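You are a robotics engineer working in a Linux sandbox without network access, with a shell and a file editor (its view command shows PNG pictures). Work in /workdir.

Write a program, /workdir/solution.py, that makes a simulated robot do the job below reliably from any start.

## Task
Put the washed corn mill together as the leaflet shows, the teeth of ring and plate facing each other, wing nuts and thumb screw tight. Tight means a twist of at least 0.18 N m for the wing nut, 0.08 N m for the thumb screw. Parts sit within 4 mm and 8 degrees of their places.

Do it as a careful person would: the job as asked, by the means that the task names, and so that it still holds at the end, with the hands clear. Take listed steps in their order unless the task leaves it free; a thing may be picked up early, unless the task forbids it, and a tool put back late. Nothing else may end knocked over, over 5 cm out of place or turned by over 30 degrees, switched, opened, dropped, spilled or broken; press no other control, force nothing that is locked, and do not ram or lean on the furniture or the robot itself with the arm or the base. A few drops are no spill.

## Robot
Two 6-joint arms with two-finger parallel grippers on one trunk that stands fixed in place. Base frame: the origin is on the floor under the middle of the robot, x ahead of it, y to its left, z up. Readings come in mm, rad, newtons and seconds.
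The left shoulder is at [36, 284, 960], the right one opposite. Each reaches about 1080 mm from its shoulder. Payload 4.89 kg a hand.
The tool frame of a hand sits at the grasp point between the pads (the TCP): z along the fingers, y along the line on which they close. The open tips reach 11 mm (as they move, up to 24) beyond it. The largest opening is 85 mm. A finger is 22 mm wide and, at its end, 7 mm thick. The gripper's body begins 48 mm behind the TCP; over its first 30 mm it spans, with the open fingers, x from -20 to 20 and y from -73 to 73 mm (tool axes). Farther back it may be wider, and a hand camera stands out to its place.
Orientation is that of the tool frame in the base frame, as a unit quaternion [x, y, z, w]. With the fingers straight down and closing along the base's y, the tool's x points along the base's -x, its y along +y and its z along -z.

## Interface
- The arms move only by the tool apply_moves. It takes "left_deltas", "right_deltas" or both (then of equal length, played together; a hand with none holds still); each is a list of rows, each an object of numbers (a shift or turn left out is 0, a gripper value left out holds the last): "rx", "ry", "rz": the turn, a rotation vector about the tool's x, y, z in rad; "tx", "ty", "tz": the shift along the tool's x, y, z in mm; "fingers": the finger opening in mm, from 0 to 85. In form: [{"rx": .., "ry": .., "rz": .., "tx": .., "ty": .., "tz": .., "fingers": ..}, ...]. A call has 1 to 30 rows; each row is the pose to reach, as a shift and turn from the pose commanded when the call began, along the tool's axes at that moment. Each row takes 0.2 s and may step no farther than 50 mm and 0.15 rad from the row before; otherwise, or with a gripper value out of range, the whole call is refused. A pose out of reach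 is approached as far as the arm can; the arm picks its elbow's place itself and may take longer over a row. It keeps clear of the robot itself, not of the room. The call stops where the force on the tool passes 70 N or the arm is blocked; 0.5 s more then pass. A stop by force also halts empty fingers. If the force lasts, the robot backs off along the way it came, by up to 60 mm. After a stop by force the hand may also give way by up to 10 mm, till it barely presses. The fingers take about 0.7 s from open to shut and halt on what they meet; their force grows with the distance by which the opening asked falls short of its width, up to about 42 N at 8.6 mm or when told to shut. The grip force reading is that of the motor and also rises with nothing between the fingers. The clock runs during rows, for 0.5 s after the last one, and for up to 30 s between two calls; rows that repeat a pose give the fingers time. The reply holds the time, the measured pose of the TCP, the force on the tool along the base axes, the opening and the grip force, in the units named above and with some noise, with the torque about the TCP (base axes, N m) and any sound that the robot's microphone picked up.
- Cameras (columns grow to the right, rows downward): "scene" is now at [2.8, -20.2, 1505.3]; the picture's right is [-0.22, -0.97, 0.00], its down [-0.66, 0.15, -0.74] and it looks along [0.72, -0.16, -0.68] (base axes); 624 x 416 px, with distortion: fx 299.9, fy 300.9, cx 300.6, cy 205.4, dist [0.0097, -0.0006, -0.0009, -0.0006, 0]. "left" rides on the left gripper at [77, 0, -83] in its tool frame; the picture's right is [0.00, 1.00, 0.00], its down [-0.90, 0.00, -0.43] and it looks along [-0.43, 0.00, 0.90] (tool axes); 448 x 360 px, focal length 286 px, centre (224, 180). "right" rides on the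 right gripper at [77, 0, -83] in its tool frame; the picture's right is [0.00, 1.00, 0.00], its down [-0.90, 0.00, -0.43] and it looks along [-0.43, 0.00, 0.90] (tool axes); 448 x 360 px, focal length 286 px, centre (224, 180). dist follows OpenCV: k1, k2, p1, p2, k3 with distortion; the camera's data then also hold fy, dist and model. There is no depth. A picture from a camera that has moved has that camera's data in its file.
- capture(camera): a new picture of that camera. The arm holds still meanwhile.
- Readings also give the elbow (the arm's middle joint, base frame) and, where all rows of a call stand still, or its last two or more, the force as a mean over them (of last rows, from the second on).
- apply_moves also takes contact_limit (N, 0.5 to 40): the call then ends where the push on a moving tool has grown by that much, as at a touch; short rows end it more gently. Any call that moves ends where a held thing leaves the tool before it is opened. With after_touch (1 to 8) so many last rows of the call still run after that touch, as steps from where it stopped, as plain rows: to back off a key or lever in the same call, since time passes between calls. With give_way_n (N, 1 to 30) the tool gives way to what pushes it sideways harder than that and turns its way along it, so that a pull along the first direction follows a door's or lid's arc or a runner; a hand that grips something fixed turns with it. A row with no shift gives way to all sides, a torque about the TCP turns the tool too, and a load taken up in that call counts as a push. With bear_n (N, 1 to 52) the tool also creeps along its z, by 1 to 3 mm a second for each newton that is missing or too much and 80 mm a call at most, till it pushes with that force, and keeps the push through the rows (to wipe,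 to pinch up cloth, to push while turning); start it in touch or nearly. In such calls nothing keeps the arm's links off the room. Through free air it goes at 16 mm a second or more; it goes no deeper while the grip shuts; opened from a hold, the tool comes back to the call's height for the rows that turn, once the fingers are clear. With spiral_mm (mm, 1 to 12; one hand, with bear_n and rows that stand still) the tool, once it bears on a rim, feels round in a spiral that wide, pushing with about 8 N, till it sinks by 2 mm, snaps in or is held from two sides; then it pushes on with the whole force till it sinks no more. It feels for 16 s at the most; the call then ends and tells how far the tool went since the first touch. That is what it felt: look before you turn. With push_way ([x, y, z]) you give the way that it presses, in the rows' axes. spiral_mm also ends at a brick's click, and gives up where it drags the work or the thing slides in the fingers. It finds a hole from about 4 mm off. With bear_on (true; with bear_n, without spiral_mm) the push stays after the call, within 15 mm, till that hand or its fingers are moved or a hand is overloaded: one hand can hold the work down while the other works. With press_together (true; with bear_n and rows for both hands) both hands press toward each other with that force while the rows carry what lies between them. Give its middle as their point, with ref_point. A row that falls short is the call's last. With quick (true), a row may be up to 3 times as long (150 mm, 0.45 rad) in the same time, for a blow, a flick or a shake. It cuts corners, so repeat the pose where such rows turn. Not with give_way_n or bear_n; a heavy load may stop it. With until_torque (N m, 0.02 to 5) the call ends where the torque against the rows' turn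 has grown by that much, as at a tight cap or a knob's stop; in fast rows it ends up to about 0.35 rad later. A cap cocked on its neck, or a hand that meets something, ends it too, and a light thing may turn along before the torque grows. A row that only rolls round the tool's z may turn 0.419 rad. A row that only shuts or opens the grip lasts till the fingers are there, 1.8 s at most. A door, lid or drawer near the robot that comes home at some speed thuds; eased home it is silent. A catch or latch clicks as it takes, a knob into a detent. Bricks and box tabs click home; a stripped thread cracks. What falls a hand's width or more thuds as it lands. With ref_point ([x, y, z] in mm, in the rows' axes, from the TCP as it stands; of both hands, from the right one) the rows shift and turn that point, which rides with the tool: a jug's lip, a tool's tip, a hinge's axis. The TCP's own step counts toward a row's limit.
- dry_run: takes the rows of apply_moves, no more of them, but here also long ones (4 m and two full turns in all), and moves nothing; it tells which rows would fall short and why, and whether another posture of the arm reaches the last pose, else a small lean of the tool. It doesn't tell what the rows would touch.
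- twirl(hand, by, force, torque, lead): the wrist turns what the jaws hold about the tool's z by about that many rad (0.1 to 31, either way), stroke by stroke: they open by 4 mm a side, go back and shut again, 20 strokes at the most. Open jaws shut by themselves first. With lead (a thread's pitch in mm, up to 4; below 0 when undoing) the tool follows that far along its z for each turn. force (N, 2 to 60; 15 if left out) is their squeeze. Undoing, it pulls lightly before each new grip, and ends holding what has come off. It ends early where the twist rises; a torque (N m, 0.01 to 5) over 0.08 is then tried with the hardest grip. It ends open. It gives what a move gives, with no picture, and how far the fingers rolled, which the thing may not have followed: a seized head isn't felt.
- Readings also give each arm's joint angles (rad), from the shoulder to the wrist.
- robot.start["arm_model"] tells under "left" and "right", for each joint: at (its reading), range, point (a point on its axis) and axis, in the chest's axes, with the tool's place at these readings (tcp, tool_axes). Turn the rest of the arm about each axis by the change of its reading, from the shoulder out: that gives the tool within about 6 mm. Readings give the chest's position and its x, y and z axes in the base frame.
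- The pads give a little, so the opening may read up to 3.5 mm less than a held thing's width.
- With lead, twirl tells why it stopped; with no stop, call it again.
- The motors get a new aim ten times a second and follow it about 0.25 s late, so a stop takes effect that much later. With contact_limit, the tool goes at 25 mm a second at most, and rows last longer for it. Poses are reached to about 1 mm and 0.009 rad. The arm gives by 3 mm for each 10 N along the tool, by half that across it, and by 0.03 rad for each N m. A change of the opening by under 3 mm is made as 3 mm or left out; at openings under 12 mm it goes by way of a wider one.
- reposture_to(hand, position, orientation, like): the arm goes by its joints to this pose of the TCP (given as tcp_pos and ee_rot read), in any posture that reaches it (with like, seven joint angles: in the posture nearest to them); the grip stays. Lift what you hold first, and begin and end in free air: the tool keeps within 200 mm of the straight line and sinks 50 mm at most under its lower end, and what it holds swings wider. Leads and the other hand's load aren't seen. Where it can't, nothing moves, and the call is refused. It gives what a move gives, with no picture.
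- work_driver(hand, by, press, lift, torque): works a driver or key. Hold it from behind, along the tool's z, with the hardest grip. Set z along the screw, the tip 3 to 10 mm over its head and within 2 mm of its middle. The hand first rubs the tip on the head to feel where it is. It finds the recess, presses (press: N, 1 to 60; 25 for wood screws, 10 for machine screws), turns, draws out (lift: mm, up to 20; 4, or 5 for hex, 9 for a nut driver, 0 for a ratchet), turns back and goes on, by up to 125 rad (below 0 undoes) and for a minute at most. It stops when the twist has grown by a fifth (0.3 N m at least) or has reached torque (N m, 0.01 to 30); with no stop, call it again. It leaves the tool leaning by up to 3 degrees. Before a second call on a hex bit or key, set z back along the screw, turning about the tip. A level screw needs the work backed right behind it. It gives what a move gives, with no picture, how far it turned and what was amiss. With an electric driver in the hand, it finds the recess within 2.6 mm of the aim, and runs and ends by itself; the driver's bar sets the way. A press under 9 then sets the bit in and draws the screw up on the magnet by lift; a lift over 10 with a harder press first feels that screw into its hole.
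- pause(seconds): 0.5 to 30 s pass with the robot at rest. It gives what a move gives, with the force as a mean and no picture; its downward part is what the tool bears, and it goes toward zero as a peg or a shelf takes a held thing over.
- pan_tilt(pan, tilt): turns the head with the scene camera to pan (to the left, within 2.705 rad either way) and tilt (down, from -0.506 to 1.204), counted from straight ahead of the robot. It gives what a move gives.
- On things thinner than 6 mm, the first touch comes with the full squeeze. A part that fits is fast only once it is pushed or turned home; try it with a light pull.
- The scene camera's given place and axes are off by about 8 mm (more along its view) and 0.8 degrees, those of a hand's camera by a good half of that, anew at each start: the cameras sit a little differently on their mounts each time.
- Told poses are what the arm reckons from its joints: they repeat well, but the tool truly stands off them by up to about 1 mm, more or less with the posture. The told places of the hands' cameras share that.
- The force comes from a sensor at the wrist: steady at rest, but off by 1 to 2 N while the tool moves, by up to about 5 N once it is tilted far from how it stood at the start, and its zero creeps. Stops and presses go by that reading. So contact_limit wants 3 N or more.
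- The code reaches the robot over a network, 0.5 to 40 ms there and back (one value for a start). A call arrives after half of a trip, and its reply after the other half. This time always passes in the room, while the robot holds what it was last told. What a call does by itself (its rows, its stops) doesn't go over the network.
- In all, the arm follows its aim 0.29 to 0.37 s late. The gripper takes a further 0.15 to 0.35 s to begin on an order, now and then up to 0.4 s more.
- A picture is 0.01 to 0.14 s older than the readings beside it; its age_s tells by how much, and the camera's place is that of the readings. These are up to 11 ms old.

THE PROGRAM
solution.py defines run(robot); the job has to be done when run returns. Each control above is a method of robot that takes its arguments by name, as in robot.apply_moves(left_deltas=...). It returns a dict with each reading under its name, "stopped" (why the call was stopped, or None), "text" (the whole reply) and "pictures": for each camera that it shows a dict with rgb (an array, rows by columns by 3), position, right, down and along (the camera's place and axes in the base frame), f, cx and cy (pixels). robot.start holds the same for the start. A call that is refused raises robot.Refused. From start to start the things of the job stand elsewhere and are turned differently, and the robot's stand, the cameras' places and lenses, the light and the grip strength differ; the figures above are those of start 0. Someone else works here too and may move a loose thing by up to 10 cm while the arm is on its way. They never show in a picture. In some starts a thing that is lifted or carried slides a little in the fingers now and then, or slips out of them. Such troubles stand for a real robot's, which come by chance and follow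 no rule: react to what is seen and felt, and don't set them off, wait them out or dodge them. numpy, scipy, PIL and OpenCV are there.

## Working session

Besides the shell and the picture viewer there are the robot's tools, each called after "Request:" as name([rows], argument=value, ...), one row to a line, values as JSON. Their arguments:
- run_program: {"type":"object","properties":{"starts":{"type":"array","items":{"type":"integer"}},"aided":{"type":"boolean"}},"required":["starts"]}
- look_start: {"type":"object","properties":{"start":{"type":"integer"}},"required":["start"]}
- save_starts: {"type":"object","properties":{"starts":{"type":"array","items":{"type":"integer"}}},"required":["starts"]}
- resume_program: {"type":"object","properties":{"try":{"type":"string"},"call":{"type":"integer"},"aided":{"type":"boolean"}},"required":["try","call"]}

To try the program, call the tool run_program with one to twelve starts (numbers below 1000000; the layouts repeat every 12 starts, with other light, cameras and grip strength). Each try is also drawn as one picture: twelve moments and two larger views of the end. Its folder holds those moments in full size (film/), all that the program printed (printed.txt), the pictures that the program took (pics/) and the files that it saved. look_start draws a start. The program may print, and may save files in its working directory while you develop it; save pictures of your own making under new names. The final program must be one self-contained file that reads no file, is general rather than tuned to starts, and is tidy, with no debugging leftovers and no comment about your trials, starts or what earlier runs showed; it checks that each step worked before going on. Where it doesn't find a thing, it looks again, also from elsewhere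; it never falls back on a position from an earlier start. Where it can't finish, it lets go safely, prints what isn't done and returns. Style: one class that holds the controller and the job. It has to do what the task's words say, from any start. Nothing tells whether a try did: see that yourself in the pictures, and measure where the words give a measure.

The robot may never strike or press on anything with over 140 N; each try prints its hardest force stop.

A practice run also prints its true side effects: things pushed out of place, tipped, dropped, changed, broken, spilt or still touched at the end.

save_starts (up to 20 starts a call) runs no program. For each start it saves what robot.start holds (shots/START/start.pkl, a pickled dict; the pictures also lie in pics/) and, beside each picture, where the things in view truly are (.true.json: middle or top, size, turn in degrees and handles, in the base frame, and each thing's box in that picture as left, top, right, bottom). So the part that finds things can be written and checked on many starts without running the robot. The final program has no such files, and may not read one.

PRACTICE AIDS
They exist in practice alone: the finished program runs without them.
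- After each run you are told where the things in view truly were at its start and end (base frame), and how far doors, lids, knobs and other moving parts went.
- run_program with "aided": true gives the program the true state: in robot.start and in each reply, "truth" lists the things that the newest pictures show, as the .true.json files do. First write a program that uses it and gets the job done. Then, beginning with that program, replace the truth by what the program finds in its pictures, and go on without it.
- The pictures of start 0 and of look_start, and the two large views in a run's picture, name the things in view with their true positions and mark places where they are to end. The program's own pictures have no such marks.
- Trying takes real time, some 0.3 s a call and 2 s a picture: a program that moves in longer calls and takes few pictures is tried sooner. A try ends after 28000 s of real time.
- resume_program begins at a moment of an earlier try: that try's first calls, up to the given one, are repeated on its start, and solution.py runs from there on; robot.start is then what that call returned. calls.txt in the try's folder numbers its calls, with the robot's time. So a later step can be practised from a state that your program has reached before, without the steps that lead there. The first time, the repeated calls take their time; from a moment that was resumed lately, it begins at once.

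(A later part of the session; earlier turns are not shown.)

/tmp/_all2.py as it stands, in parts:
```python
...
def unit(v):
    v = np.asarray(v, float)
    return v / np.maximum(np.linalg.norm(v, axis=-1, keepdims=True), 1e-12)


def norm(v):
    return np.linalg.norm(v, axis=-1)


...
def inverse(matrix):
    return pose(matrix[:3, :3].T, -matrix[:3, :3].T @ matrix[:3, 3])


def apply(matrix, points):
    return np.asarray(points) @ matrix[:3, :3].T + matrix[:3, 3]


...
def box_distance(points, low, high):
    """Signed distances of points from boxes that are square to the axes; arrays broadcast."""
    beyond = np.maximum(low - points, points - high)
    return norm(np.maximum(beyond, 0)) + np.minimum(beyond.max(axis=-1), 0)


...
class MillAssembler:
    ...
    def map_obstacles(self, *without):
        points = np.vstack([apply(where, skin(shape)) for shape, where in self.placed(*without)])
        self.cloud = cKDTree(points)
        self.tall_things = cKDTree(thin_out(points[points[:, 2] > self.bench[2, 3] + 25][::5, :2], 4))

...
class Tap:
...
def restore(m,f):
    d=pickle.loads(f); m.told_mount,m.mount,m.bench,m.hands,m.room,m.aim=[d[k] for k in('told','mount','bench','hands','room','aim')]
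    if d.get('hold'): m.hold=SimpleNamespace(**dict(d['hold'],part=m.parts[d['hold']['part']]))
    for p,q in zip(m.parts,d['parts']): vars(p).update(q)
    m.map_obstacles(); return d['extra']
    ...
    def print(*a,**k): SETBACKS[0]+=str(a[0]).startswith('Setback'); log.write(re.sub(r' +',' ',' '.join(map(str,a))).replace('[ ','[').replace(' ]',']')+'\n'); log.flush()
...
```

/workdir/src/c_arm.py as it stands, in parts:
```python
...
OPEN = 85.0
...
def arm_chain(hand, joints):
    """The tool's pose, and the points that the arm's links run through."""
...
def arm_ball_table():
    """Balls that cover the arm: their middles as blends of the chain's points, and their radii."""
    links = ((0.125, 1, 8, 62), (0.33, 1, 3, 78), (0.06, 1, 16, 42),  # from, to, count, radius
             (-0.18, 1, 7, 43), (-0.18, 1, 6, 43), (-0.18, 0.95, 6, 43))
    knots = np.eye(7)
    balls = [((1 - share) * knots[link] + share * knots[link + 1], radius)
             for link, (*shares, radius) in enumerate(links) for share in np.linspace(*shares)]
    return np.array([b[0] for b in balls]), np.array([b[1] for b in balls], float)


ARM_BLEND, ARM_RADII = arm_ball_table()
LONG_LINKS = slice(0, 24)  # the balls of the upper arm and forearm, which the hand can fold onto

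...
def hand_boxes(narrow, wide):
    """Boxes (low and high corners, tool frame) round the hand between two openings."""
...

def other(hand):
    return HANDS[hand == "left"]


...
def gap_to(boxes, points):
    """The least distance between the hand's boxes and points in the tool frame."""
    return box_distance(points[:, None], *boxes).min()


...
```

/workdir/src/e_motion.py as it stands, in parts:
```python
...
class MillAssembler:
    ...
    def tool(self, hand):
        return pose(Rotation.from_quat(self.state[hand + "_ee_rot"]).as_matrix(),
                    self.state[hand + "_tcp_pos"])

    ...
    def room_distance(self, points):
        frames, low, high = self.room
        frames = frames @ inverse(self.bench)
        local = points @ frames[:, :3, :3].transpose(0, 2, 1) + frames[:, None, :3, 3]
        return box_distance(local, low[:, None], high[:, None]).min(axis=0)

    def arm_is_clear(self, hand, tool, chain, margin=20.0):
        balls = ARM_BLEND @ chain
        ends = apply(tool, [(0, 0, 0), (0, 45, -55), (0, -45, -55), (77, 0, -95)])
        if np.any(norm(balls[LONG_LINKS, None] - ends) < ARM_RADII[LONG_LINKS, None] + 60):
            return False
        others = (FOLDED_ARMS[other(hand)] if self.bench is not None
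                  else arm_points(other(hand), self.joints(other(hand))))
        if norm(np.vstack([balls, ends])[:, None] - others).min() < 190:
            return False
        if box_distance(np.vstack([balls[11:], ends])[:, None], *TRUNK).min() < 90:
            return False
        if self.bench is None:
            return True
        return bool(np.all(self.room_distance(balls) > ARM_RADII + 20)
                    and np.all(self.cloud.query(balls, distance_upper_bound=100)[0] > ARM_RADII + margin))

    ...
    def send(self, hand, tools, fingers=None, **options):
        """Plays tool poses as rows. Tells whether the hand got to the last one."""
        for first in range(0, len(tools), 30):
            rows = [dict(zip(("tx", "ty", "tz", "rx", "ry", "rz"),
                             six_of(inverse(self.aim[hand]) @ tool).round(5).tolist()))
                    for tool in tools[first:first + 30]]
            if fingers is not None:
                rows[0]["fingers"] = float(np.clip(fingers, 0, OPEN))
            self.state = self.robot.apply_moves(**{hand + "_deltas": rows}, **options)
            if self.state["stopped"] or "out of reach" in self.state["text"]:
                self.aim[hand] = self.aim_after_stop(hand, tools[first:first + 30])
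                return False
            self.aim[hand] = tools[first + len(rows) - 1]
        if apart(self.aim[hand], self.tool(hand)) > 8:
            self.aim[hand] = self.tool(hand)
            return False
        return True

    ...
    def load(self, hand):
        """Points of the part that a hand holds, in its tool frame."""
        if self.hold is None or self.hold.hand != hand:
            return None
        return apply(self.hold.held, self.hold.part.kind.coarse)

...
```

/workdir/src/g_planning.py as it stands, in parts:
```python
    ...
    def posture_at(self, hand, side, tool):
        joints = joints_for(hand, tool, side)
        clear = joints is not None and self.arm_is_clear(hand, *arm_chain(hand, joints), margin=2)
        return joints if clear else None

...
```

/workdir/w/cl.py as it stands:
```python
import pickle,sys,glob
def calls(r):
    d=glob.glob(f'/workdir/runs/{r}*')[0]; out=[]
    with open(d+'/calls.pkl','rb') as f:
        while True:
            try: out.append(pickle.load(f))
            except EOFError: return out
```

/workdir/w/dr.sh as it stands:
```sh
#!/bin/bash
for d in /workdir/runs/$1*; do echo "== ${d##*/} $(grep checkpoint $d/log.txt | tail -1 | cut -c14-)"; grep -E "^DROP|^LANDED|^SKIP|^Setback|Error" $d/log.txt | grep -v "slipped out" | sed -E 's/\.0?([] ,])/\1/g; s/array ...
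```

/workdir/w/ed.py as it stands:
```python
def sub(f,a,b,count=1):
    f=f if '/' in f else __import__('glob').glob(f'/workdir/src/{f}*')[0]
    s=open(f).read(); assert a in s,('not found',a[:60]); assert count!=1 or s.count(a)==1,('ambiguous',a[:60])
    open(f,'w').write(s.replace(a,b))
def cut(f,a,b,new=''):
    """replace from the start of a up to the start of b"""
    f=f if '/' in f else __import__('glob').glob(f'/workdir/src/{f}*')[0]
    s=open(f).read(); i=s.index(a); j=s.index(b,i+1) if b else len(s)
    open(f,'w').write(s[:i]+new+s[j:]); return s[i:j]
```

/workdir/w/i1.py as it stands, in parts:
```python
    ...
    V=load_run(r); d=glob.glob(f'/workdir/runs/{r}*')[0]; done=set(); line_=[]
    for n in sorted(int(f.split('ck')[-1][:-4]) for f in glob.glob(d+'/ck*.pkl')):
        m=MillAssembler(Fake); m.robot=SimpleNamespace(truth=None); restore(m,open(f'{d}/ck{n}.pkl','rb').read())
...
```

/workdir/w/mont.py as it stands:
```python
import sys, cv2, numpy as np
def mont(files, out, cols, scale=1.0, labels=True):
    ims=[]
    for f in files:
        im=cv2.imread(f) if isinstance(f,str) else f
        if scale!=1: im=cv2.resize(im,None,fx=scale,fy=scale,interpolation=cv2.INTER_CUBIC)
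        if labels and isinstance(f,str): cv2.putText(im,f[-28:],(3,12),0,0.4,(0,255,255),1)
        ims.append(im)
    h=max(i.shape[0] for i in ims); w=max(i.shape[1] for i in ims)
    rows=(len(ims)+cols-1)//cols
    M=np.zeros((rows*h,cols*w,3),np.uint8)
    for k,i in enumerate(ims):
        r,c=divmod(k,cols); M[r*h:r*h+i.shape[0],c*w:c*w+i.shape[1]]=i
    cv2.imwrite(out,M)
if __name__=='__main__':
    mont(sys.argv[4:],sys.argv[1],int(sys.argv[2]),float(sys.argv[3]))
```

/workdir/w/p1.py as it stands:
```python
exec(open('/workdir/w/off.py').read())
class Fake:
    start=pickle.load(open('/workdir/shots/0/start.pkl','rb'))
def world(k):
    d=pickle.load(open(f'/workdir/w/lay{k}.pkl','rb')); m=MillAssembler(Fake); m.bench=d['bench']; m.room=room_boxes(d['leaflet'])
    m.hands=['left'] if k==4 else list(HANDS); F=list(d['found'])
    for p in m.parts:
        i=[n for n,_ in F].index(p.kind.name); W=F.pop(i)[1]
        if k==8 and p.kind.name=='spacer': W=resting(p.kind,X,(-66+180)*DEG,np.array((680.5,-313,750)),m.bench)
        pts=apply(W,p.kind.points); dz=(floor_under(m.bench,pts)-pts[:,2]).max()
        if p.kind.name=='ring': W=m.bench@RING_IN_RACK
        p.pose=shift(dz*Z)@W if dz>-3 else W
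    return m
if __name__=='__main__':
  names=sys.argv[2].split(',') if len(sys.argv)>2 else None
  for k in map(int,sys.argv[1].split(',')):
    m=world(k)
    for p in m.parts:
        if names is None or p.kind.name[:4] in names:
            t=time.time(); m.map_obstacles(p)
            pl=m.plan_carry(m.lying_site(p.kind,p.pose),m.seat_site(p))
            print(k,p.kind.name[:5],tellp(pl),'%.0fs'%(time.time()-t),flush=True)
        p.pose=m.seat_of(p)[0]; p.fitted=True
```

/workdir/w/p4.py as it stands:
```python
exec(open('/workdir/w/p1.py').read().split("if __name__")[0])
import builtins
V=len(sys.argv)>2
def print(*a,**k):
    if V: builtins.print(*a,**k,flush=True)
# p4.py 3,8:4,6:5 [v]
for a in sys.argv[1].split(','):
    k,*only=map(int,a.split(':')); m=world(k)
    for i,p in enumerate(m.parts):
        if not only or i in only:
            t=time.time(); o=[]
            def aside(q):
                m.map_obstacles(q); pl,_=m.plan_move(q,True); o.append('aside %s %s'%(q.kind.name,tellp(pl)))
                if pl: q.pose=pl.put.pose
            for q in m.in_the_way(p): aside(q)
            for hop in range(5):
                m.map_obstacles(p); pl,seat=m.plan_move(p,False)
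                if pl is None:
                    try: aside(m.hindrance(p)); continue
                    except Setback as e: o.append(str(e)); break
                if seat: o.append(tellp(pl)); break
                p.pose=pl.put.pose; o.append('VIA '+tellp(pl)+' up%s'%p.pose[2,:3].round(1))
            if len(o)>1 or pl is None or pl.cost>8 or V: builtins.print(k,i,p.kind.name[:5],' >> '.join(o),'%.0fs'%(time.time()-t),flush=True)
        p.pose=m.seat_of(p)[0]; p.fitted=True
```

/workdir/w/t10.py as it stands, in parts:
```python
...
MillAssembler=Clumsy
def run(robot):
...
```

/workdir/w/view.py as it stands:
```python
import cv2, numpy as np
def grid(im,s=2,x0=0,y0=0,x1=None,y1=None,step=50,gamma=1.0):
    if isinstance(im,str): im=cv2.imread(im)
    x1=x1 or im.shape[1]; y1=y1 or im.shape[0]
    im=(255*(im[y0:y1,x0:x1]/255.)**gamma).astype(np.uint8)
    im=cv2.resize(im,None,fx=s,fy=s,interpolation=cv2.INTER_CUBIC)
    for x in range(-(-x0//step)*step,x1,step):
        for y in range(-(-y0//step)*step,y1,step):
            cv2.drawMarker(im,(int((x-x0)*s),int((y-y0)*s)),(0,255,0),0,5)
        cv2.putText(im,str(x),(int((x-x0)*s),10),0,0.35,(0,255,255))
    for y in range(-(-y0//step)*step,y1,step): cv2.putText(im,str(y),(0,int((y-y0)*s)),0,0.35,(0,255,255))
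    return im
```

```bash
cd /workdir
cat > w/seg.sh <<'E'
#!/bin/bash
# seg.sh 030_73 from_ck to_ck [pattern] [width]
awk -v a=$2 -v b=$3 '/== checkpoint/{c=$3; if(c>=a&&c<b) printf "[%s] ",c" p"$9; next} c>=a&&c<b' /workdir/runs/${1%_*}_start${1#*_}/log.txt | grep -E "${4:-.}" | grep -v "changed by as much\|absent" | sed -E 's/([0-9]\.[0-9][0-9])[0-9]+/\1/g; s/\.([] ])/\1/g; s/-0([] ])/0\1/g' | cut -c1-${5:-170}
E
chmod +x w/seg.sh; P='exam|plan|stopover.*first [lr]|pre-g|closed|Setb|at grasp'; w/seg.sh 030_73 404 445 "$P"; echo; w/seg.sh 030_79 396 630 "$P"
```

```text
examined wing nut 2 0.59 at [-162.1 -136 7.2] up [0.35 0.93 -0.02] err [0.5 0.2 1.4]
 plan 7.1 l 7.5 w34 ox-8 d7.0 | lean66 az172 s-1 c1.1 | lean25 az179 s1 c5.6
 pre-grasp 0.65 0.59 [-1.46 -0.31 -0.07] [0.01 0.01 -0.47] at [-163.6 -136.3 7.7] up [0.35 0.93 -0.02] err [-0.9 -0.1 1.8]
 at grasp [1.8 0.33 -0.33 0 0 0] [0.5 3.1 7.2]
 closed 34 23.2 28.7 [-0.3 -0.9 10]
Setback: the fingers did not close well on the wing nut.
[426 p58] examined wing nut 2 0.57 at [-162 -133.7 7.2] up [0.34 0.94 0] err [0.6 0.5 1.4]
 plan 7.6 l 7.9 w34 ox-8 d7.0 | lean64 az171 s-1 c1.0 | lean25 az179 s1 c5.6
 pre-grasp 0.63 0.59 [-1.37 -0.5 -0.08] [0.01 -0.01 0.28] at [-163.4 -134.2 7.4] up [0.34 0.94 0] err [-0.8 0 1.6]
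 at grasp [1.7 -0.33 -0.02 0 0 0] [0.7 2.8 4.8]
 closed 34 23.2 28.4 [0.7 1.3 10]
Setback: the fingers did not close well on the wing nut.
[439 p61] examined wing nut 2 0.56 at [-247.2 -412.6 7.3] up [-0.01 1 0.01] err [0.9 0.7 1.4]
 plan 2.7 l 5.3 w34 ox-8 d7.0 | lean49 az81 s1 c2.3 | lean40 az179 s1 c5.7
 pre-grasp 0.61 0.57 [-0.77 0.22 0.04] [-0.02 0 -0.08] at [-248 -412.4 7.6] up [-0.01 1 0.01] err [0.1 0.9 1.8]
 at grasp [-0.55 -1.18 -0.54 0 0 0] [-1.4 0.5 2.5]
 closed 34 34.0 28.3 [-1.5 0.6 2.6]
Setback: the wing nut slipped out of the fingers.

examined wing nut 2 0.55 at [-158.5 -205 6.9] up [0.29 0.96 0.01] err [-0.6 0.7 0.2]
 plan 4.7 NONE
 stopover 8.0 [-110 310 9] [0 1 0] onward l 7.0 w34 ox-5 d4.5 | lean59 az-135 s1 c1.4 | lean30 az164 s1 c2.8 first l 4.4 w34 ox8 d4.5 | lean10 az155 s1 c2.8 | lean9 az44 
 pre-grasp 0.6 0.5 [-0.4 0.26 -0.14] [0.01 -0.01 -0.06] at [-159 -204.8 7.4] up [0.29 0.96 0.01] err [-1 1 0.7]
 at grasp [-0.15 0.86 -0.75 0 0 -0.01] [0.4 0.8 0.7]
 closed 34 13.9 29.1 [-1 1.7 7.3]
Setback: the fingers did not close well on the wing nut.
[420 p73] examined wing nut 2 0.44 at [-150.1 -192.1 6.9] up [0 0.86 -0.51] err [-0.1 0.6 0.2]
 plan 4.6 NONE
 stopover 8.0 [-110 310 9] [0 1 0] onward l 7.0 w34 ox-5 d4.5 | lean59 az-135 s1 c1.4 | lean30 az164 s1 c2.8 first l 6.7 w34 ox-8 d4.5 | lean9 az160 s1 c1.7 | lean39 az44
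 pre-grasp 0.64 0.6 [-0.46 0.01 0.07] [-0.01 -0.01 -1.31] at [-150.6 -192.3 7.2] up [0 0.86 -0.51] err [-0.6 0.4 0.5]
 at grasp [-0.24 0.39 -0.62 0 0 0] [-0.4 1.1 1]
 closed 34 34.0 28.4 [-0.5 1.1 0.9]
Setback: the wing nut slipped out of the fingers.
examined wing nut 2 0.56 at [-133.1 210.7 6.9] up [-0.01 0.88 -0.47] err [0.4 0.4 0.2]
 plan 5.3 NONE
 pre-grasp 0.71 0.6 [0.23 0.09 -0.04] [0.06 -0.02 -0.49] at [-133 210.8 7.2] up [-0.01 0.88 -0.47] err [0.6 0.5 0.5]
 at grasp [-0.04 -0.44 0.11 0 0 0] [-0.6 1 1.4]
 closed 34 34.0 29.2 [-0.6 1.2 1.3]
[473 p80] examined wing nut 2 0.63 at [-109.5 310.7 10.3] up [0 0 -1] err [0.2 0.4 -0.4]
 plan 4.8 NONE
 pre-grasp 0.72 0.6 [-0.05 -0.19 0.05] [-0.02 0.03 -0.34] at [-109.6 310.5 10.4] up [0 0 -1] err [0.1 0.2 -0.3]
 at grasp [0.2 0.03 -0.03 0 0 0] [0 1 1.2]
 closed 34 34.0 28.8 [0 1.1 1.6]
[495 p84] examined wing nut 2 0.54 at [-110.3 310.4 7] up [-0.02 0.85 -0.53] err [0.4 0.1 0.3]
 plan 4.9 NONE
 stopover 8.0 [-110 310 9] [0 1 0] onward l 7.0 w34 ox-5 d4.5 | lean59 az-135 s1 c1.4 | lean30 az164 s1 c2.8 first l 5.5 w34 ox8 d4.5 | lean3 az-134 s1 c1.9 | lean35 az44
 pre-grasp 0.65 0.58 [-0.07 -0.39 -0.04] [0.06 -0.02 -0.55] at [-110.3 309.9 7.1] up [-0.02 0.85 -0.53] err [0.4 -0.4 0.4]
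 at grasp [0.1 -0.06 -0.15 0 0 0] [0.7 1 1.9]
 closed 34 34.0 29.0 [0.4 1.1 1.9]
[515 p88] examined wing nut 2 0.43 at [-108.6 308.3 6.9] up [-0.29 0.96 -0.03] err [0.1 0 0.1]
 plan 3.2 l 7.2 w34 ox-5 d4.5 | lean61 az-135 s1 c1.3 | lean30 az164 s1 c2.8
 pre-grasp 0.63 0.5 [-0.91 -0.15 -0.14] [0.02 0.01 0.17] at [-109.5 308.2 7.4] up [-0.29 0.96 -0.03] err [-0.8 -0.2 0.7]
 at grasp [0.26 -0.31 -0.15 0 0 0] [4.4 2.3 0.9]
 closed 34 33.7 28.6 [4 2.5 1.4]
Setback: the wing nut slipped out of the fingers.
examined wing nut 2 0.56 at [-86.3 59.4 7] up [-0.02 1 -0.02] err [0 0 0.4]
 plan 5.2 NONE
 stopover 8.0 [-110 310 9] [0 1 0] onward l 5.2 w34 ox-8 d7.0 | lean59 az-135 s1 c2.9 | lean29 az179 s1 c5.9 first l 5.2 w34 ox8 d4.5 | lean34 az179 s1 c3.5 | lean35 az44
 pre-grasp 0.67 0.58 [-0.9 -0.59 -0.09] [0.03 -0.04 0.24] at [-87.2 58.8 7.4] up [-0.02 1 -0.02] err [-0.9 -0.5 0.7]
 at grasp [-0.5 -0.25 0.14 0 0 0] [1.5 1.8 0.4]
 closed 34 34.0 28.5 [1.4 1.9 0.1]
Setback: the wing nut slipped out of the fingers.
examined wing nut 2 0.49 at [-115.7 62.6 6.7] up [-0.29 0.96 0.01] err [-0.4 0.3 0]
 plan 3.6 NONE
 stopover 8.0 [-110 310 9] [0 1 0] onward l 5.2 w34 ox-8 d7.0 | lean59 az-135 s1 c2.9 | lean29 az179 s1 c5.9 first l 3.5 w34 ox-5 d4.5 | lean0 az-144 s1 c4.1 | lean0 az-1
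 pre-grasp 0.61 0.55 [0.09 -0.39 -0.05] [-0.01 0.01 0.97] at [-115.7 62.4 7.5] up [-0.29 0.96 0.01] err [-0.4 0 0.8]
 at grasp [0.43 0.29 0.4 0 0 0] [0 1.5 1.1]
 closed 34 22.4 29.3 [0.4 1 11.5]
Setback: the fingers did not close well on the wing nut.
[580 p99] examined wing nut 2 0.58 at [-103.9 54.7 7.2] up [-0.03 0.87 -0.49] err [-0.6 0.4 0.5]
 plan 6.5 NONE
 stopover 8.0 [-110 310 9] [0 1 0] onward l 5.2 w34 ox-8 d7.0 | lean59 az-135 s1 c2.9 | lean29 az179 s1 c5.9 first l 6.5 w34 ox8 d4.5 | lean15 az-140 s1 c1.6 | lean45 az1
 pre-grasp 0.65 0.54 [0.14 -0.13 -0.13] [0.01 0.06 -0.88] at [-103.7 54.5 7.1] up [-0.02 0.87 -0.49] err [-0.4 0.1 0.4]
 at grasp [-0.37 0.18 0.01 0 0 -0.01] [1.1 1.3 1.5]
 closed 34 34.0 29.1 [1.1 1.2 1.2]
Setback: the wing nut slipped out of the fingers.
examined wing nut 2 0.51 at [-121 46.4 7] up [-0.28 0.96 -0.04] err [0.3 0.1 0.3]
 plan 3.4 NONE
 stopover 8.0 [-110 310 9] [0 1 0] onward l 5.2 w34 ox-8 d7.0 | lean59 az-135 s1 c2.9 | lean29 az179 s1 c5.9 first l 3.5 w34 ox0 d4.5 | lean2 az-135 s1 c3.9 | lean4 az44 
 pre-grasp 0.57 0.53 [0.1 0.11 -0.1] [0 -0.02 1.36] at [-121.1 46.7 7.4] up [-0.28 0.96 -0.04] err [0.2 0.4 0.8]
 at grasp [0.38 -0.01 -0.28 0 0 0] [0.4 0.6 0.9]
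 closed 34 22.1 29.3 [-0.7 1.9 13.8]
Setback: the fingers did not close well on the wing nut.
[619 p105] examined hopper 2 0.57 at [-94.1 -460.9 38.2] up [0 0 1] err [0.5 -0.2 0.5]
 plan 0.9 r 0.9 w4 ox0 d11.0 | lean0 az84 s1 c6.0 | lean0 az76 s1 c6.0
 pre-grasp 0.6 0.56 [-0.4 -0.14 -0.15] [-0.08 0.17 -0.02] at [-94.4 -461 37.8] up [0 0 1] err [0.2 -0.3 0.2]
 at grasp [-0.05 -0.2 0.63 0 0 -0.01] [-0.9 -1.6 0.8]
 closed 4.2 5.6 28.5 [-0.5 -0.8 2.8]
Setback: the hopper slipped out of the fingers.
```

```bash
cd /workdir && P='exam|plan|stopover.*first [lr]|pre-g|closed|Setb|at grasp|found|laid|in hand|stopped|drift|inspect'; w/seg.sh 030_72 132 180 "$P" 150; echo; w/seg.sh 030_72 1131 1200 "$P" 150; echo;  w/seg.sh 030_81 844 900 "$P" 150
```

```text
[139 p15] found ring [0 0.57 0.57 0.57] at [-111.3 191 4.5] up [-0.01 -0.03 -1] err [-0.3 -0.8 1.5]
examined ring 2 0.68 at [-110.9 190.8 3.2] up [0 0 -1] err [0.2 -1 0.3]
 plan 8.9 NONE
 stopover inf [-140 310 29] [1 0 0] onward l 3.7 w58 ox-10 d11.0 | lean0 az-135 s1 c6.0 | lean15 az179 s1 c1.8 first l 11.4 w58 ox-10 d2.5 | lean59 az
 pre-grasp 0.7 0.65 [0.01 -0.01 -0.14] [0.02 0.02 -0.01] at [-110.9 190.8 3.2] up [0 0 -1] err [0.2 -1 0.3]
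 at grasp [0.55 0.05 -0.6 0 0 0] [-0.8 1 0.9]
 closed 58 56.2 22.2 [-0.5 0.9 4]
 in hand 0.74 0.74 [-0.54 0.45 -0.43] [-0.19 0.09 -0.01] at [-142.1 309.3 47.8] up [-0.5 -0.86 0] err [-0.7 -1.3 -0.1]
 laid [-0.32 -0.5 0.52] [0.3 -0.2 1.4]
[163 p19] examined ring 2 0.46 at [-140.8 316.1 28.9] up [-0.52 -0.86 0] err [-0.4 -0.5 0]
 plan 1.3 l 3.9 w58 ox-10 d11.0 | lean0 az0 s1 c4.8 | lean15 az179 s1 c1.8
 pre-grasp 0.63 0.47 [0.33 0.29 -0.13] [0 0.02 -0.35] at [-140.5 316.5 28.8] up [-0.52 -0.86 0] err [-0.1 -0.2 -0.1]
 at grasp [0.15 -0.36 0.62 0 0 0] [-0.2 0.1 0.4]
 closed 58 56.2 22.9 [-0.5 -0.2 0.3]
[176] apply_moves stopped in row 4 (left hand): the held thing left the tool; the commanded pose is now the measured one
Setback: the hand was held up.
[177 p22] [178] apply_moves stopped in row 3 (left hand): the held thing left the tool; the commanded pose is now the measured one
Setback: the ring slipped out of the fingers.
[179 p22] examined plate 2 0.61 at [13.4 99.6 8.7] up [0 -0.02 -1] err [-0.9 -0.6 -0.3]
 plan 1.8 NONE
 stopover 8.0 [-140 310 29] [1 0 0] onward l 1.6 w58 ox5 d11.0 | lean0 az29 s1 c6.0 | lean15 az179 s1 c4.6 first l 4.7 w58 ox0 d7.0 | lean35 az91 s1 c
 pre-grasp 0.58 0.49 [0.32 0.25 -0.28] [-0.17 0.05 0.06] at [13.7 99.8 9.2] up [0 -0.02 -1] err [-0.6 -0.3 0.2]
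 at grasp [-0.17 -0.49 0.51 0.01 0 0] [0 1.3 0.5]
 closed 58 57.2 23.2 [-0.6 1.1 0.1]
Setback: the plate slipped out of the fingers.

[1138 p167] found cup [0 0.49 0.5 0.5] at [-93.5 22.6 18.2] up [-0.01 -0.01 1] err [-1 -1.2 1.3]
examined cup 2 0.5 at [-93.5 23.3 15.6] up [-0.01 -0.01 1] err [-1 -0.5 -1.3]
 plan 1.5 l 4.2 w60 ox0 d11.0 | lean59 az93 s1 c6.0 | lean60 az89 s1 c6.0
 pre-grasp 0.44 0.43 [0.13 1.11 -0.08] [-0.16 0.12 -0.01] at [-93.4 24.4 17.8] up [-0.01 -0.01 1] err [-0.8 0.6 0.9]
 at grasp [-0.43 0.01 0.24 0 0 0] [1 1.8 0.3]
 closed 60 59.8 22.8 [1 1.7 0.6]
 in hand 0.45 0.45 [0.47 0.71 0.3] [-0.34 -0.27 -0.57] at [-0.3 101.7 124.2] up [0.01 0 1] err [-0.5 -0.4 1.3]
 in hand 0.06 0.06 [0 0 0] [0 0 0] at [-0.5 20 42.1] up [0.01 0 1] err [-1 -1.1 1.2]
 drift [-0.35 0.78 -0.46] clearance 0
Setback: the cup has slid too far in the fingers.
[1160 p172]  in hand 0.52 0.52 [-0.32 0.22 -0.28] [-0.06 -0.57 -0.4] at [-30.5 310 36.8] up [0.02 -0.01 1] err [-0.1 -1 0.9]
 laid [-0.19 -0.67 0.99] [1.6 -1 2.9]
examined cup 2 0.51 at [-29.8 310.6 16.9] up [-0.01 0 1] err [-0.4 -0.4 -0.1]
 plan 0.9 l 4.6 w60 ox0 d11.0 | lean60 az-122 s1 c6.0 | lean60 az89 s1 c6.0
 pre-grasp 0.47 0.43 [0.34 -0.42 -0.43] [0.14 -0.06 0.05] at [-29.4 310.2 17.4] up [-0.01 0 1] err [0 -0.8 0.4]
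 at grasp [0.25 -0.41 0.11 0 0 0] [1.5 -1.2 3.6]
 closed 60 59.8 22.6 [1.5 -1.2 3.5]
 in hand 0.1 0.53 [-5.25 -4.68 -8.88] [5.24 14.16 6.86] at [3.8 122.2 124.4] up [0.15 -0.25 0.96] err [-0.3 -0.9 -2.5]
 in hand 0.06 0.06 [0 0 0] [0 0 0] at [2.4 33.8 41.2] up [0.15 -0.25 0.96] err [-1.1 -0.3 -1.7]
 drift [-0.46 0.31 -0.15] clearance -1.5
Setback: the cup has slid too far in the fingers.

[852 p127] examined thumb screw 2 0.48 at [-120.8 307.3 5.3] up [0.14 0.98 -0.16] err [0 0.6 -0.4]
 plan 4.6 r 6.8 w23 ox-9 d4.5 | lean59 az-102 s1 c2.5 | lean38 az-179 s1 c5.0
 pre-grasp 0.57 0.53 [0.47 -0.7 -0.02] [0 0 -0.24] at [-120.4 306.6 6.1] up [0.14 0.98 -0.16] err [0.5 -0.1 0.4]
Setback: the fingers did not get round the thumb screw.
examined thumb screw 2 0.49 at [-121.6 307.8 4] up [0.18 0.96 -0.23] err [-0.8 1.1 -1.6]
 plan 5.2 r 7.7 w23 ox-9 d4.5 | lean58 az-105 s1 c1.9 | lean43 az-179 s1 c4.7
 pre-grasp 0.65 0.58 [1.01 -1.23 0.01] [0 0 1.24] at [-120.5 306.6 7.4] up [0.18 0.96 -0.23] err [0.3 -0.2 1.7]
 at grasp [6.7 0.73 -3.74 -0.01 0 0] [1.2 1.2 0.4]
 closed 23.6 0.0 18.6 [0.8 0.7 -0.1]
Setback: the fingers did not close well on the thumb screw.
examined thumb screw 2 0.48 at [-121.4 307.4 4.8] up [0.2 0.96 -0.22] err [-0.5 0.7 -0.9]
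 plan 5.2 r 7.6 w23 ox-9 d4.5 | lean57 az-104 s1 c2.0 | lean43 az-179 s1 c4.7
 pre-grasp 0.63 0.58 [0.65 -0.64 0.02] [0.01 0 0.26] at [-120.7 306.8 7.4] up [0.2 0.96 -0.22] err [0.2 0 1.7]
 at grasp [3.29 0.47 -1.08 -0.01 0 0] [1.2 1.1 0.8]
 closed 23.6 24.0 22.9 [0.6 1.5 0.3]
 in hand 0.71 0.71 [1.08 0.25 0.96] [-1.16 0.04 1.38] at [-56.9 -128.7 206.1] up [0 0.02 1] err [-1.9 0.4 0.4]
 in hand 0.73 0.73 [0 0 0] [0 0 0] at [2.9 -127.7 197.6] up [0.01 0.02 1] err [-2.1 0.3 0.9]
 drift [-0.07 0.48 -0.23] clearance 0
[899] apply_moves stopped in row 10 (right hand): the held thing left the tool; the commanded pose is now the measured one
Setback: the thumb screw slipped out of the fingers.
```

```bash
cd /workdir && grep -h "^\[" runs/030_start*/log.txt | grep -v "changed by as much" | sed -E 's/^\[[0-9]+\] //; s/[0-9]+(\.[0-9]+)?/N/g; s/(left|right)//g' | sort | uniq -c | sort -rn | cut -c1-330 | head -14; python - <<'E'
exec(open('/workdir/w/cl.py').read())
import numpy as np
np.set_printoptions(precision=2,suppress=True,linewidth=200)
def pr(r,ns):
  for c in calls(r):
    if c['n'] in ns and c['name']!='capture':
        k=c['kw']; s=c['state']
        h=([a for a in k if a.endswith('deltas')]+['left_'])[0].split('_')[0]
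        print(c['n'],c['name'],{a:(len(b),b[-1].round(1).tolist()[:3]) if hasattr(b,'shape') else b for a,b in k.items() if not hasattr(b,'shape')},s['clock'],s[h+'_tcp_pos'],s[h+'_gripper_width'],s[h+'_gripper_force'],s[h+'_contact_force'],s[h+'_joint angles'],(s.get('stopped') or '')[:60])
pr('030_start81',range(857,875)); pr('030_start72',range(174,180))
E
```

```text
     24 apply_moves heard: thud
     16 apply_moves stopped in row N ( hand): the held thing  the tool; the commanded pose is now the measured one
      9 apply_moves the  forearm leant on something, up to N N
      6 apply_moves  hand out of reach, approached as far as the arm can: row N (row N: the arm would meet the robot's body; short by N mm and N rad)
      5 apply_moves stopped in row N ( hand): the torque grew by the amount asked; the commanded pose is now the measured one
      5 apply_moves heard: thud|stopped in row N ( hand): the held thing  the tool; the commanded pose is now the measured one
      1 apply_moves stopped in row N ( hand): the force on the tool passed its limit at N N (the readings are from after the stop); the commanded pose is now the measured one
      1 apply_moves heard: thud, thud
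857 apply_moves {} 2162.9 [368.4, -502.2, 1078.5] 34.0 0.1 [0.1, 0.8, 0.1] [-0.691, -0.49, 0.0, 2.096, 1.6, 1.574, 0.01] 
858 apply_moves {} 2167.2 [367.9, 503.4, 1079.6] 85.2 0.1 [0.7, 0.8, 1.2] [-0.7, -0.497, 0.0, 2.098, 1.6, 1.567, 0.0] 
859 apply_moves {} 2173.7 [755.5, 160.8, 866.3] 34.0 0.0 [1.5, 1.1, 0.1] [0.346, 1.04, 0.0, 1.227, 2.99, 0.749, 2.452] 
860 apply_moves {'contact_limit': 14} 2177.5 [756.1, 160.8, 793.6] 34.0 0.0 [1.1, 0.9, 0.2] [0.346, 1.164, 0.0, 1.194, 3.079, 0.749, 2.45] 
862 apply_moves {'contact_limit': 8} 2179.6 [757.9, 160.0, 772.3] 34.0 0.0 [0.9, 1.5, 0.2] [0.344, 1.211, 0.0, 1.169, 3.119, 0.756, 2.461] 
863 apply_moves {'contact_limit': 15} 2183.9 [757.4, 160.2, 849.3] 34.0 0.0 [1.1, 1.0, 0.0] [0.346, 1.068, 0.0, 1.222, 3.018, 0.756, 2.459] 
864 apply_moves {'contact_limit': 15} 2185.2 [757.2, 160.1, 857.8] 34.0 0.1 [1.3, 1.1, -0.1] [0.346, 1.054, 0.0, 1.225, 3.007, 0.756, 2.459] 
865 apply_moves {} 2191.6 [367.9, -503.6, 1079.8] 34.0 0.1 [1.0, 0.6, -0.2] [-0.698, -0.497, 0.0, 2.098, 1.602, 1.571, 0.0] 
866 apply_moves {} 2196.4 [787.9, 186.9, 879.5] 85.2 0.1 [0.2, 0.8, 1.8] [0.101, 0.841, 0.0, 1.009, 1.667, 1.473, 2.731] 
868 apply_moves {} 2201.4 [739.6, 193.4, 881.2] 85.2 0.0 [0.5, 0.6, 1.3] [0.098, 0.583, 0.0, 1.552, 2.276, 1.466, 0.208] 
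870 apply_moves {} 2204.6 [368.2, -503.8, 1080.0] 34.0 0.1 [0.3, 0.9, 0.4] [-0.698, -0.496, 0.0, 2.098, 1.604, 1.571, 0.0] 
871 apply_moves {} 2208.9 [367.2, 503.3, 1079.4] 85.2 0.0 [1.2, 0.6, 1.1] [-0.698, -0.499, 0.0, 2.1, 1.604, 1.571, -0.002] 
872 apply_moves {} 2215.4 [754.5, 161.9, 868.2] 34.0 0.2 [1.2, 1.2, 0.5] [0.358, 1.026, 0.0, 1.253, 3.042, 0.806, 2.517] 
873 apply_moves {'contact_limit': 14} 2219.2 [755.2, 161.6, 794.6] 34.0 0.2 [0.8, 1.2, 0.0] [0.358, 1.152, 0.0, 1.218, 3.133, 0.806, 2.515] 
174 apply_moves {} 427.0 [730.1, 285.5, 777.0] 56.2 22.9 [-0.5, -0.2, 0.3] [0.0, 0.716, 0.0, 1.588, 2.302, 1.569, -0.007] 
175 apply_moves {'contact_limit': 20} 428.5 [729.3, 285.8, 795.6] 56.2 22.7 [-0.3, 0.5, -1.1] [0.0, 0.684, 0.0, 1.583, 2.269, 1.569, -0.007] 
176 apply_moves {'contact_limit': 14} 430.9 [730.7, 249.1, 815.4] 29.5 22.6 [0.3, -0.3, 13.9] [0.056, 0.67, 0.0, 1.55, 2.232, 1.573, 0.049] stopped in row 4 (left hand): the held thing left the tool; 
177 pause {'seconds': 0.5} 431.9 [730.5, 249.2, 815.4] 29.5 22.6 [-0.2, 0.0, 14.1] [0.054, 0.67, 0.0, 1.552, 2.232, 1.571, 0.049] 
178 apply_moves {'contact_limit': 15} 433.7 [728.8, 249.0, 829.0] 0.0 18.2 [-0.4, 0.5, -0.2] [0.056, 0.649, 0.0, 1.541, 2.196, 1.573, 0.049] stopped in row 3 (left hand): the held thing left the tool; 
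179 apply_moves {'contact_limit': 15} 436.5 [728.6, 249.2, 875.3] 0.0 18.0 [-0.1, 0.0, -0.2] [0.056, 0.59, 0.0, 1.504, 2.1, 1.573, 0.049] 
```

```bash
cd /workdir && grep -H "leant\|out of reach\|passed its" runs/030_start*/log.txt | sed 's/runs.030_start//; s/.log.txt//; s/approached as far as the arm can//' | cut -c1-140; python - <<'E'
exec(open('/workdir/w/cl.py').read())
import numpy as np
for r in ('029_start63','029_start65','029_start68','030_start72','030_start73','030_start79','030_start81','030_start82'):
    C=[c for c in calls(r) if c['name']!='capture']
    for i,c in enumerate(C):
        s=c['state']
        if 'left the tool' in (s.get('stopped') or ''):
            h='left' if 'left hand' in s['stopped'] else 'right'; p=C[i-1]['state']
            print(r[-2:],c['n'],p[h+'_gripper_width'],'->',s[h+'_gripper_width'],s[h+'_gripper_force'],np.round(s[h+'_tcp_pos']),'forced' if s[h+'_gripper_width']>p[h+'_gripper_width']+2 else 'NATURAL',end=' | ')
E
```

```text
81:[80] apply_moves right hand out of reach, : row 8 (row 8: the arm would meet the robot's body; short by 7.0 mm and 0.052 rad)
81:[81] apply_moves right hand out of reach, : row 1 (row 1: the arm would meet the robot's body; short by 10.0 mm and 0.087 rad)
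81:[82] apply_moves right hand out of reach, : row 1 (row 1: the arm would meet the robot's body; short by 10.0 mm and 0.087 rad)
81:[811] apply_moves right hand out of reach, : row 6 (row 6: the arm would meet the robot's body; short by 13.0 mm and 0.122 rad)
81:[812] apply_moves right hand out of reach, : row 1 (row 1: the arm would meet the robot's body; short by 13.0 mm and 0.122 rad)
81:[813] apply_moves right hand out of reach, : row 1 (row 1: the arm would meet the robot's body; short by 13.0 mm and 0.122 rad)
81:[862] apply_moves the right forearm leant on something, up to 63 N
81:[863] apply_moves the right forearm leant on something, up to 63 N
81:[875] apply_moves the right forearm leant on something, up to 39 N
81:[876] apply_moves the right forearm leant on something, up to 50 N
81:[877] apply_moves the right forearm leant on something, up to 50 N
81:[878] apply_moves the right forearm leant on something, up to 48 N
81:[890] apply_moves the right forearm leant on something, up to 23 N
81:[891] apply_moves the right forearm leant on something, up to 23 N
81:[892] apply_moves the right forearm leant on something, up to 23 N
82:[155] apply_moves stopped in row 1 (left hand): the force on the tool passed its limit at 70 N (the readings are from after the stop); th
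63 57 14.0 -> 0.0 29.5 [770. -61. 843.] NATURAL | 65 89 57.7 -> 2.8 0.0 [877.  37. 954.] NATURAL | 68 127 56.9 -> 30.1 1.7 [758. -60. 844.] NATURAL | 68 148 57.6 -> 46.8 0.1 [754. -35. 783.] NATURAL | 68 190 24.8 -> 0.0 22.5 [875.  95. 938.] NATURAL | 68 406 20.9 -> 22.0 0.1 [927.  30. 908.] NATURAL | 68 592 24.5 -> 0.0 22.5 [ 870. -210.  949.] NATURAL | 72 176 56.2 -> 29.5 22.6 [731. 249. 815.] NATURAL | 72 178 29.5 -> 0.0 18.2 [729. 249. 829.] NATURAL | 72 298 21.2 -> 0.0 18.3 [ 645. -154.  794.] NATURAL | 72 348 21.6 -> 0.0 18.6 [844. 118. 865.] NATURAL | 72 466 36.4 -> 0.0 18.7 [879.  33. 928.] NATURAL | 72 467 0.0 -> 0.0 18.6 [880.  33. 928.] NATURAL | 72 929 17.3 -> 18.4 0.1 [ 880. -159.  948.] NATURAL | 73 101 0.0 -> 0.0 21.1 [704. 201. 846.] NATURAL | 73 127 55.9 -> 32.1 1.3 [880. 279. 919.] NATURAL | 73 300 21.9 -> 0.0 24.0 [872. 401. 823.] NATURAL | 73 873 38.1 -> 0.0 23.4 [744.  -9. 777.] NATURAL | 79 124 13.5 -> 0.0 21.2 [883.  52. 865.] NATURAL | 79 219 13.5 -> 0.0 22.2 [882.  51. 868.] NATURAL | 79 540 4.0 -> 0.0 20.9 [915.  33. 933.] NATURAL | 81 216 26.0 -> 0.0 18.5 [761. -49. 812.] NATURAL | 81 381 22.0 -> 0.0 18.9 [854.  59. 895.] NATURAL | 81 518 33.5 -> 0.0 18.5 [ 754. -111.  908.] NATURAL | 81 634 20.4 -> 22.0 0.1 [828. -72. 909.] NATURAL | 81 899 24.0 -> 0.0 18.6 [ 858. -257.  939.] NATURAL | 81 910 24.4 -> 0.0 19.0 [724. -48. 879.] NATURAL | 82 172 12.5 -> 0.0 29.1 [875. -14. 904.] NATURAL | 
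```

```bash
cd /workdir && cat >> w/off.py <<'E'
class Fake0:
    start=None; truth=None
def from_ck(run,n):
    if Fake0.start is None: Fake0.start=pickle.load(open('/workdir/shots/0/start.pkl','rb'))
    m=MillAssembler(Fake0); restore(m,open('/workdir/runs/%s_start%s/ck%d.pkl'%(*run.split('_'),n),'rb').read()); return m
E
cat > /tmp/a.py <<'E'
exec(open('/workdir/w/off.py').read()); exec(open('/workdir/w/cl.py').read())
m=from_ck('030_81',852); m.map_obstacles()
for c in calls('030_start81'):
    if c['n'] in (860,862,873,875,876,877,888,890,891) and c['name']!='capture':
        q=np.delete(c['state']['right_joint angles'],2); tool,ch=arm_chain('right',q); B=ARM_BLEND@ch
        d,i=m.cloud.query(B); k=(d-ARM_RADII).argmin(); p=m.cloud.data[i[k]]
        ax=unit(ch[4]-ch[3]); fo=unit(ch[3]-ch[2]); r=p-ch[3]
        print(c['n'],k,(d-ARM_RADII)[k].round(1),apply(inverse(m.bench),p).round(),'axial %.0f along %.0f across %.0f'%(r@ax,r@fo,r@np.cross(ax,fo)),(tool[:3,3]-c['state']['right_tcp_pos']).round(1))
E
python /tmp/a.py
```

```text
860 34 44.0 [-221.   31.   21.] axial 92 along 67 across 59 [-1.2  0.6 -0.9]
862 31 21.6 [-219.   13.   21.] axial 75 along 47 across 44 [ 1.5 -0.1 -1.7]
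873 28 47.5 [-204.  -50.   21.] axial 2 along 65 across 63 [-0.5  0.3  0.2]
875 28 21.9 [-201.  -52.   21.] axial 3 along 47 across 45 [ 0.3  0.8 -1.9]
876 28 22.5 [-198.  -52.   21.] axial 3 along 48 across 44 [ 1.9 -0.1 -0.3]
877 28 22.5 [-198.  -52.   21.] axial 2 along 48 across 44 [ 0.8  1.  -0.5]
888 28 51.6 [-201.  -49.   21.] axial 3 along 68 across 66 [-0.7  0.4 -0.6]
890 28 22.1 [-201.  -52.   21.] axial 1 along 47 across 45 [ 0.2 -0.2 -1.3]
891 28 22.1 [-201.  -52.   21.] axial 1 along 47 across 45 [ 0.4 -0.1 -1.2]
```

```bash
cd /workdir && grep -l "leant" runs/*/log.txt runs/*/printed.txt 2>/dev/null; cat > /tmp/a.py <<'E'
exec(open('/workdir/w/off.py').read()); exec(open('/workdir/w/cl.py').read())
D=[];R=[]
for d in sorted(glob.glob('/workdir/runs/029*')+glob.glob('/workdir/runs/030*')):
    r=os.path.basename(d); cks=sorted(int(f.split('ck')[-1][:-4]) for f in glob.glob(d+'/ck*.pkl')); m=None
    for c in calls(r):
        if cks and c['n']>cks[0]: m=from_ck(r.replace('start',''),cks.pop(0))
        if m is None or c['name']!='apply_moves' or (r.endswith('81') and 858<c['n']<894): continue
        h=[a for a in c['kw'] if a.endswith('deltas')][0].split('_')[0]
        B=ARM_BLEND@arm_chain(h,np.delete(c['state'][h+'_joint angles'],2))[1]
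        D.append(m.cloud.query(B)[0]); R.append(m.room_distance(B))
D=np.array(D);R=np.array(R)
for n,A in (('cloud',D),('room',R)):
    print(n); print(A.min(0)[20:].round()); print(np.percentile(A,1,axis=0)[20:].round())
E
OMP_NUM_THREADS=1 python /tmp/a.py
```

```text
runs/026_start38/log.txt
runs/026_start47/log.txt
runs/029_start62/log.txt
runs/030_start81/log.txt
runs/002_start0/printed.txt
runs/006_start0/printed.txt
cloud
[175. 159. 142. 127. 110.  86.  63.  65.  63.  65.  72.  71.  68.  63.  60.  60.  51.  49.  53.  47.  54.  47.  51.  55.  33.  10.]
[222. 202. 180. 160. 141. 122. 102. 101. 102. 106. 112. 112. 115. 118. 109. 120. 118. 119. 118. 104. 114. 103.  93.  83.  75.  69.]
room
[95. 89. 84. 74. 70. 72. 65. 63. 65. 67. 72. 78. 77. 76. 73. 78. 84. 81. 84. 66. 63. 66. 73. 70. 65. 68.]
[134. 127. 119. 112. 102.  91.  78.  70.  79.  88.  94. 103. 108. 115. 113. 114. 112. 110.  99.  92.  77.  94. 108. 103.  95.  85.]
```

```bash
cd /workdir && grep -h -B3 "leant" runs/026_start38/log.txt runs/026_start47/log.txt runs/029_start62/log.txt | cut -c1-160 | grep -v checkp| head -24; grep -h leant runs/00[26]_start0/printed.txt | cut -c1-200 | head -5; cat > /tmp/a.py <<'E'
exec(open('/workdir/w/off.py').read()); exec(open('/workdir/w/cl.py').read())
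import re
ns=[int(x) for x in re.findall(r'\[(\d+)\].*leant',open('/workdir/runs/029_start62/log.txt').read())]
cks=sorted(int(f.split('ck')[-1][:-4]) for f in glob.glob('/workdir/runs/029_start62/ck*.pkl'))
m=from_ck('029_62',max(c for c in cks if c<ns[0]))
for c in calls('029_start62'):
    if (c['n'] in ns or c['n']+1 in ns) and c['name']!='capture':
        h=[a for a in c['kw'] if a.endswith('deltas')][0].split('_')[0]
        q=np.delete(c['state'][h+'_joint angles'],2); tool,ch=arm_chain(h,q); B=ARM_BLEND@ch
        d,i=m.cloud.query(B); k=(d-ARM_RADII).argmin(); r=m.room_distance(B); j=(r-ARM_RADII).argmin()
        print(c['n'],h,q,k,d[k].round(1),apply(inverse(m.bench),m.cloud.data[i[k]]).round(),'room',j,r[j].round(),apply(inverse(m.bench),B[j]).round())
E
python /tmp/a.py
```

```text
 stopover 8.0 [-80. 310. 9.] [0. 0. 1.] onward r 4.6 w24 ox-8 d7.0 | lean54 az-90 s1 c6.0 | lean37 az110 s1 c5.0 first NONE 0
 stopover 8.0 [-80. 310. 29.] [1. 0. 0.] onward r 1.8 w58 ox-5 d11.0 | lean0 az-135 s1 c6.0 | lean0 az-90 s1 c3.2 first r 3.6 w58 ox-5 d11.0 | lean54 az-75 s1 c
 pre-grasp 0.58 0.55 [0.52 -1.1 -0.83] [-0.06 -0.03 -0.06] at [-76.3 306.7 8.4] up [-0. -0. -1.] err [0.6 -1.8 -0.5]
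[446] apply_moves the right forearm leant on something, up to 81 N|stopped in row 6 (right hand): the arm was blocked (forearm on something outside); the comman
--
 closed 24 25.9 33.0 [0.5 0.7 5.4]
 lifted 25.9 [0.2 0.1 -0.7] [-0.03 0.13 -0.01]
 in hand 0.57 0.58 [0.19 0.19 0.05] [0.06 0.2 0.13] at [8.1 309.7 25.] up [0. -0.01 1.] err [-1.6 0.5 1.]
[172] apply_moves the right forearm leant on something, up to 5 N
[173] apply_moves the right forearm leant on something, up to 33 N
 laid [0.95 0.26 3.56] [0.9 -0.4 0.7]
[174] apply_moves the right forearm leant on something, up to 46 N
[175] apply_moves the right forearm leant on something, up to 47 N
--
examined plate 2 0.57 at [10.9 311.3 9.] up [-0. 0. 1.] err [-0.8 0.2 0.9]
 plan 1.4 l 4.8 w24 ox-8 d7.0 | lean60 az-136 s1 c6.0 | lean33 az114 s1 c4.6
 pre-grasp 0.45 0.43 [-0.69 -0.74 -0.61] [-0.02 0.01 -0.01] at [10.2 310.6 8.7] up [-0. 0. 1.] err [-1.5 -0.6 0.7]
[465] apply_moves the left forearm leant on something, up to 11 N
--
examined thumb screw 2 0.44 at [9.3 200. 5.] up [0.01 0.98 -0.21]
 plan 5.7 r 7.2 w23 ox-9 d4.5 | lean56 az148 s1 c2.0 | lean44 az-179 s1 c4.7
 pre-grasp 0.55 0.41 [-1.35 0.35 -0.1] [0. 0.01 2.12] at [7.9 200.2 5.6] up [0.01 0.98 -0.21]
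[524] apply_moves the right forearm leant on something, up to 5 N
 at grasp [0.66 -0.35 -0.31 -0. 0. 0.] [1.5 -0.6 2.6]
the right wrist leant on something, up to 65 N
the right forearm leant on something, up to 58 N
the right forearm leant on something, up to 46 N
524 right [ 0.5   1.31  0.92  2.9   2.37 -2.41] 28 63.3 [-166.  177.   36.] room 34 77.0 [-263.  264.   81.]
525 right [ 0.5   1.31  0.92  2.9   2.37 -2.42] 28 64.0 [-166.  177.   36.] room 34 79.0 [-263.  266.   82.]
526 right [ 0.5   1.27  0.94  2.88  2.37 -2.42] 28 81.0 [-166.  178.   36.] room 34 96.0 [-265.  266.  100.]
```

```bash
cd /workdir && cat > /tmp/a.py <<'E'
exec(open('/workdir/w/off.py').read()); exec(open('/workdir/w/cl.py').read())
for c in calls('030_start81'):
    if c['n'] in (80,811):
        h='right'; q=np.delete(c['state'][h+'_joint angles'],2); tool,ch=arm_chain(h,q); B=ARM_BLEND@ch
        L=apply(inverse(tool),B); d=box_distance(L[:,None],*hand_boxes(85,85))
        print(q,ch.round().tolist(),d.min(1)[:34].round(),d.argmin(1)[:34])
E
python /tmp/a.py
```

```text
[ 0.55  0.91  0.98  1.96  2.59 -1.73] [[-12.0, -302.0, 960.0], [273.0, -127.0, 1221.0], [342.0, -238.0, 1221.0], [659.0, -43.0, 1100.0], [593.0, 65.0, 1100.0], [677.0, 118.0, 1107.0], [730.0, 40.0, 1050.0]] [709. 667. 627. 589. 554. 521. 491. 464. 453. 445. 442. 419. 394. 370. 345. 321. 297. 272. 248. 224. 200. 176. 152. 129. 106.  84.  63.  63.  64.  65.  70.
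  81.  95. 112.] [ 6  6  6  6  6  6  6  6  6  6  6  6  6  6  6  6  6  6  6  6  6  6  6  6  6  6  6  6  6 15 15 15 15 15]
[ 0.34  0.8   1.66  2.82  2.54 -2.03] [[14.0, -290.0, 960.0], [302.0, -187.0, 1255.0], [346.0, -311.0, 1255.0], [578.0, -228.0, 950.0], [535.0, -109.0, 950.0], [623.0, -77.0, 985.0], [674.0, -156.0, 927.0]] [588. 559. 534. 509. 486. 469. 456. 450. 442. 437. 435. 412. 389. 366. 341. 317. 293. 270. 246. 223. 199. 176. 154. 133. 109.  86.  64.  61.  65.  73.  74.
  81.  93. 109.] [ 6  6  6 15 15 15 15 15 15 15 18 18 18 15 15 15 15 15 15 15 15 15 15 15  6  6  6  6  6 15 15 15 15 15]
```

```bash
cd /workdir && cat > /tmp/e1.py <<'E'
exec(open('/workdir/w/ed.py').read())
sub('c_','''    links = ((0.125, 1, 8, 62), (0.33, 1, 3, 78), (0.06, 1, 16, 42),  # from, to, count, radius
             (-0.18, 1, 7, 43), (-0.18, 1, 6, 43), (-0.18, 0.95, 6, 43))
''','''    links = ((0, 0.125, 1, 8, 70), (1, 0.33, 1, 3, 86), (2, 0.06, 0.94, 15, 58),  # link, from, to, count, radius
             (2, 1, 1, 1, 70), (3, -0.18, 1, 7, 60), (4, -0.18, 1, 6, 52), (5, -0.18, 0.95, 6, 43))
''')
sub('c_',"for link, (*shares, radius) in enumerate(links) for share","for link, *shares, radius in links for share")
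sub('c_',"LONG_LINKS = slice(0, 24)  #","LONG_LINKS = slice(0, 29)  #")
sub('c_','''def other(hand):''','''OPEN_HAND = hand_boxes(OPEN, OPEN)


def other(hand):''')
sub('e_','''        if np.any(norm(balls[LONG_LINKS, None] - ends) < ARM_RADII[LONG_LINKS, None] + 60):
''','''        if gap_to(OPEN_HAND, (balls[LONG_LINKS] - tool[:3, 3]) @ tool[:3, :3]) < 68:
''')
sub('e_',"self.room_distance(balls) > ARM_RADII + 20","self.room_distance(balls) > ARM_RADII + 12")
sub('e_',"chain, margin=20.0)","chain, margin=15.0)")
sub('e_',"distance_upper_bound=100)[0] > ARM_RADII","distance_upper_bound=110)[0] > ARM_RADII")
sub('g_',"margin=2)","margin=4)")
sub('e_','''self.state["stopped"] or "out of reach" in self.state["text"]:''','''self.state["stopped"] or any(words in self.state["text"] for words in ("out of reach", "leant")):''')
E
python /tmp/e1.py; export OMP_NUM_THREADS=1; (python w/p4.py 0,2,3,4,5,6 > /tmp/p4a.txt &  python w/p4.py 7,8,9,10,11 > /tmp/p4b.txt; wait); cat /tmp/p4a.txt /tmp/p4b.txt | sed -E 's/ ox[-0-9]+ d[0-9.]+//g; s/ az-?[0-9]+ s-?1 c[0-9.]+//g; s/ \| lean/,/g' | cut -c1-150
```

```text
Still running in the background as job /tmp/bash_jobs.1000/89af9d7575ba (pid 10361).
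```

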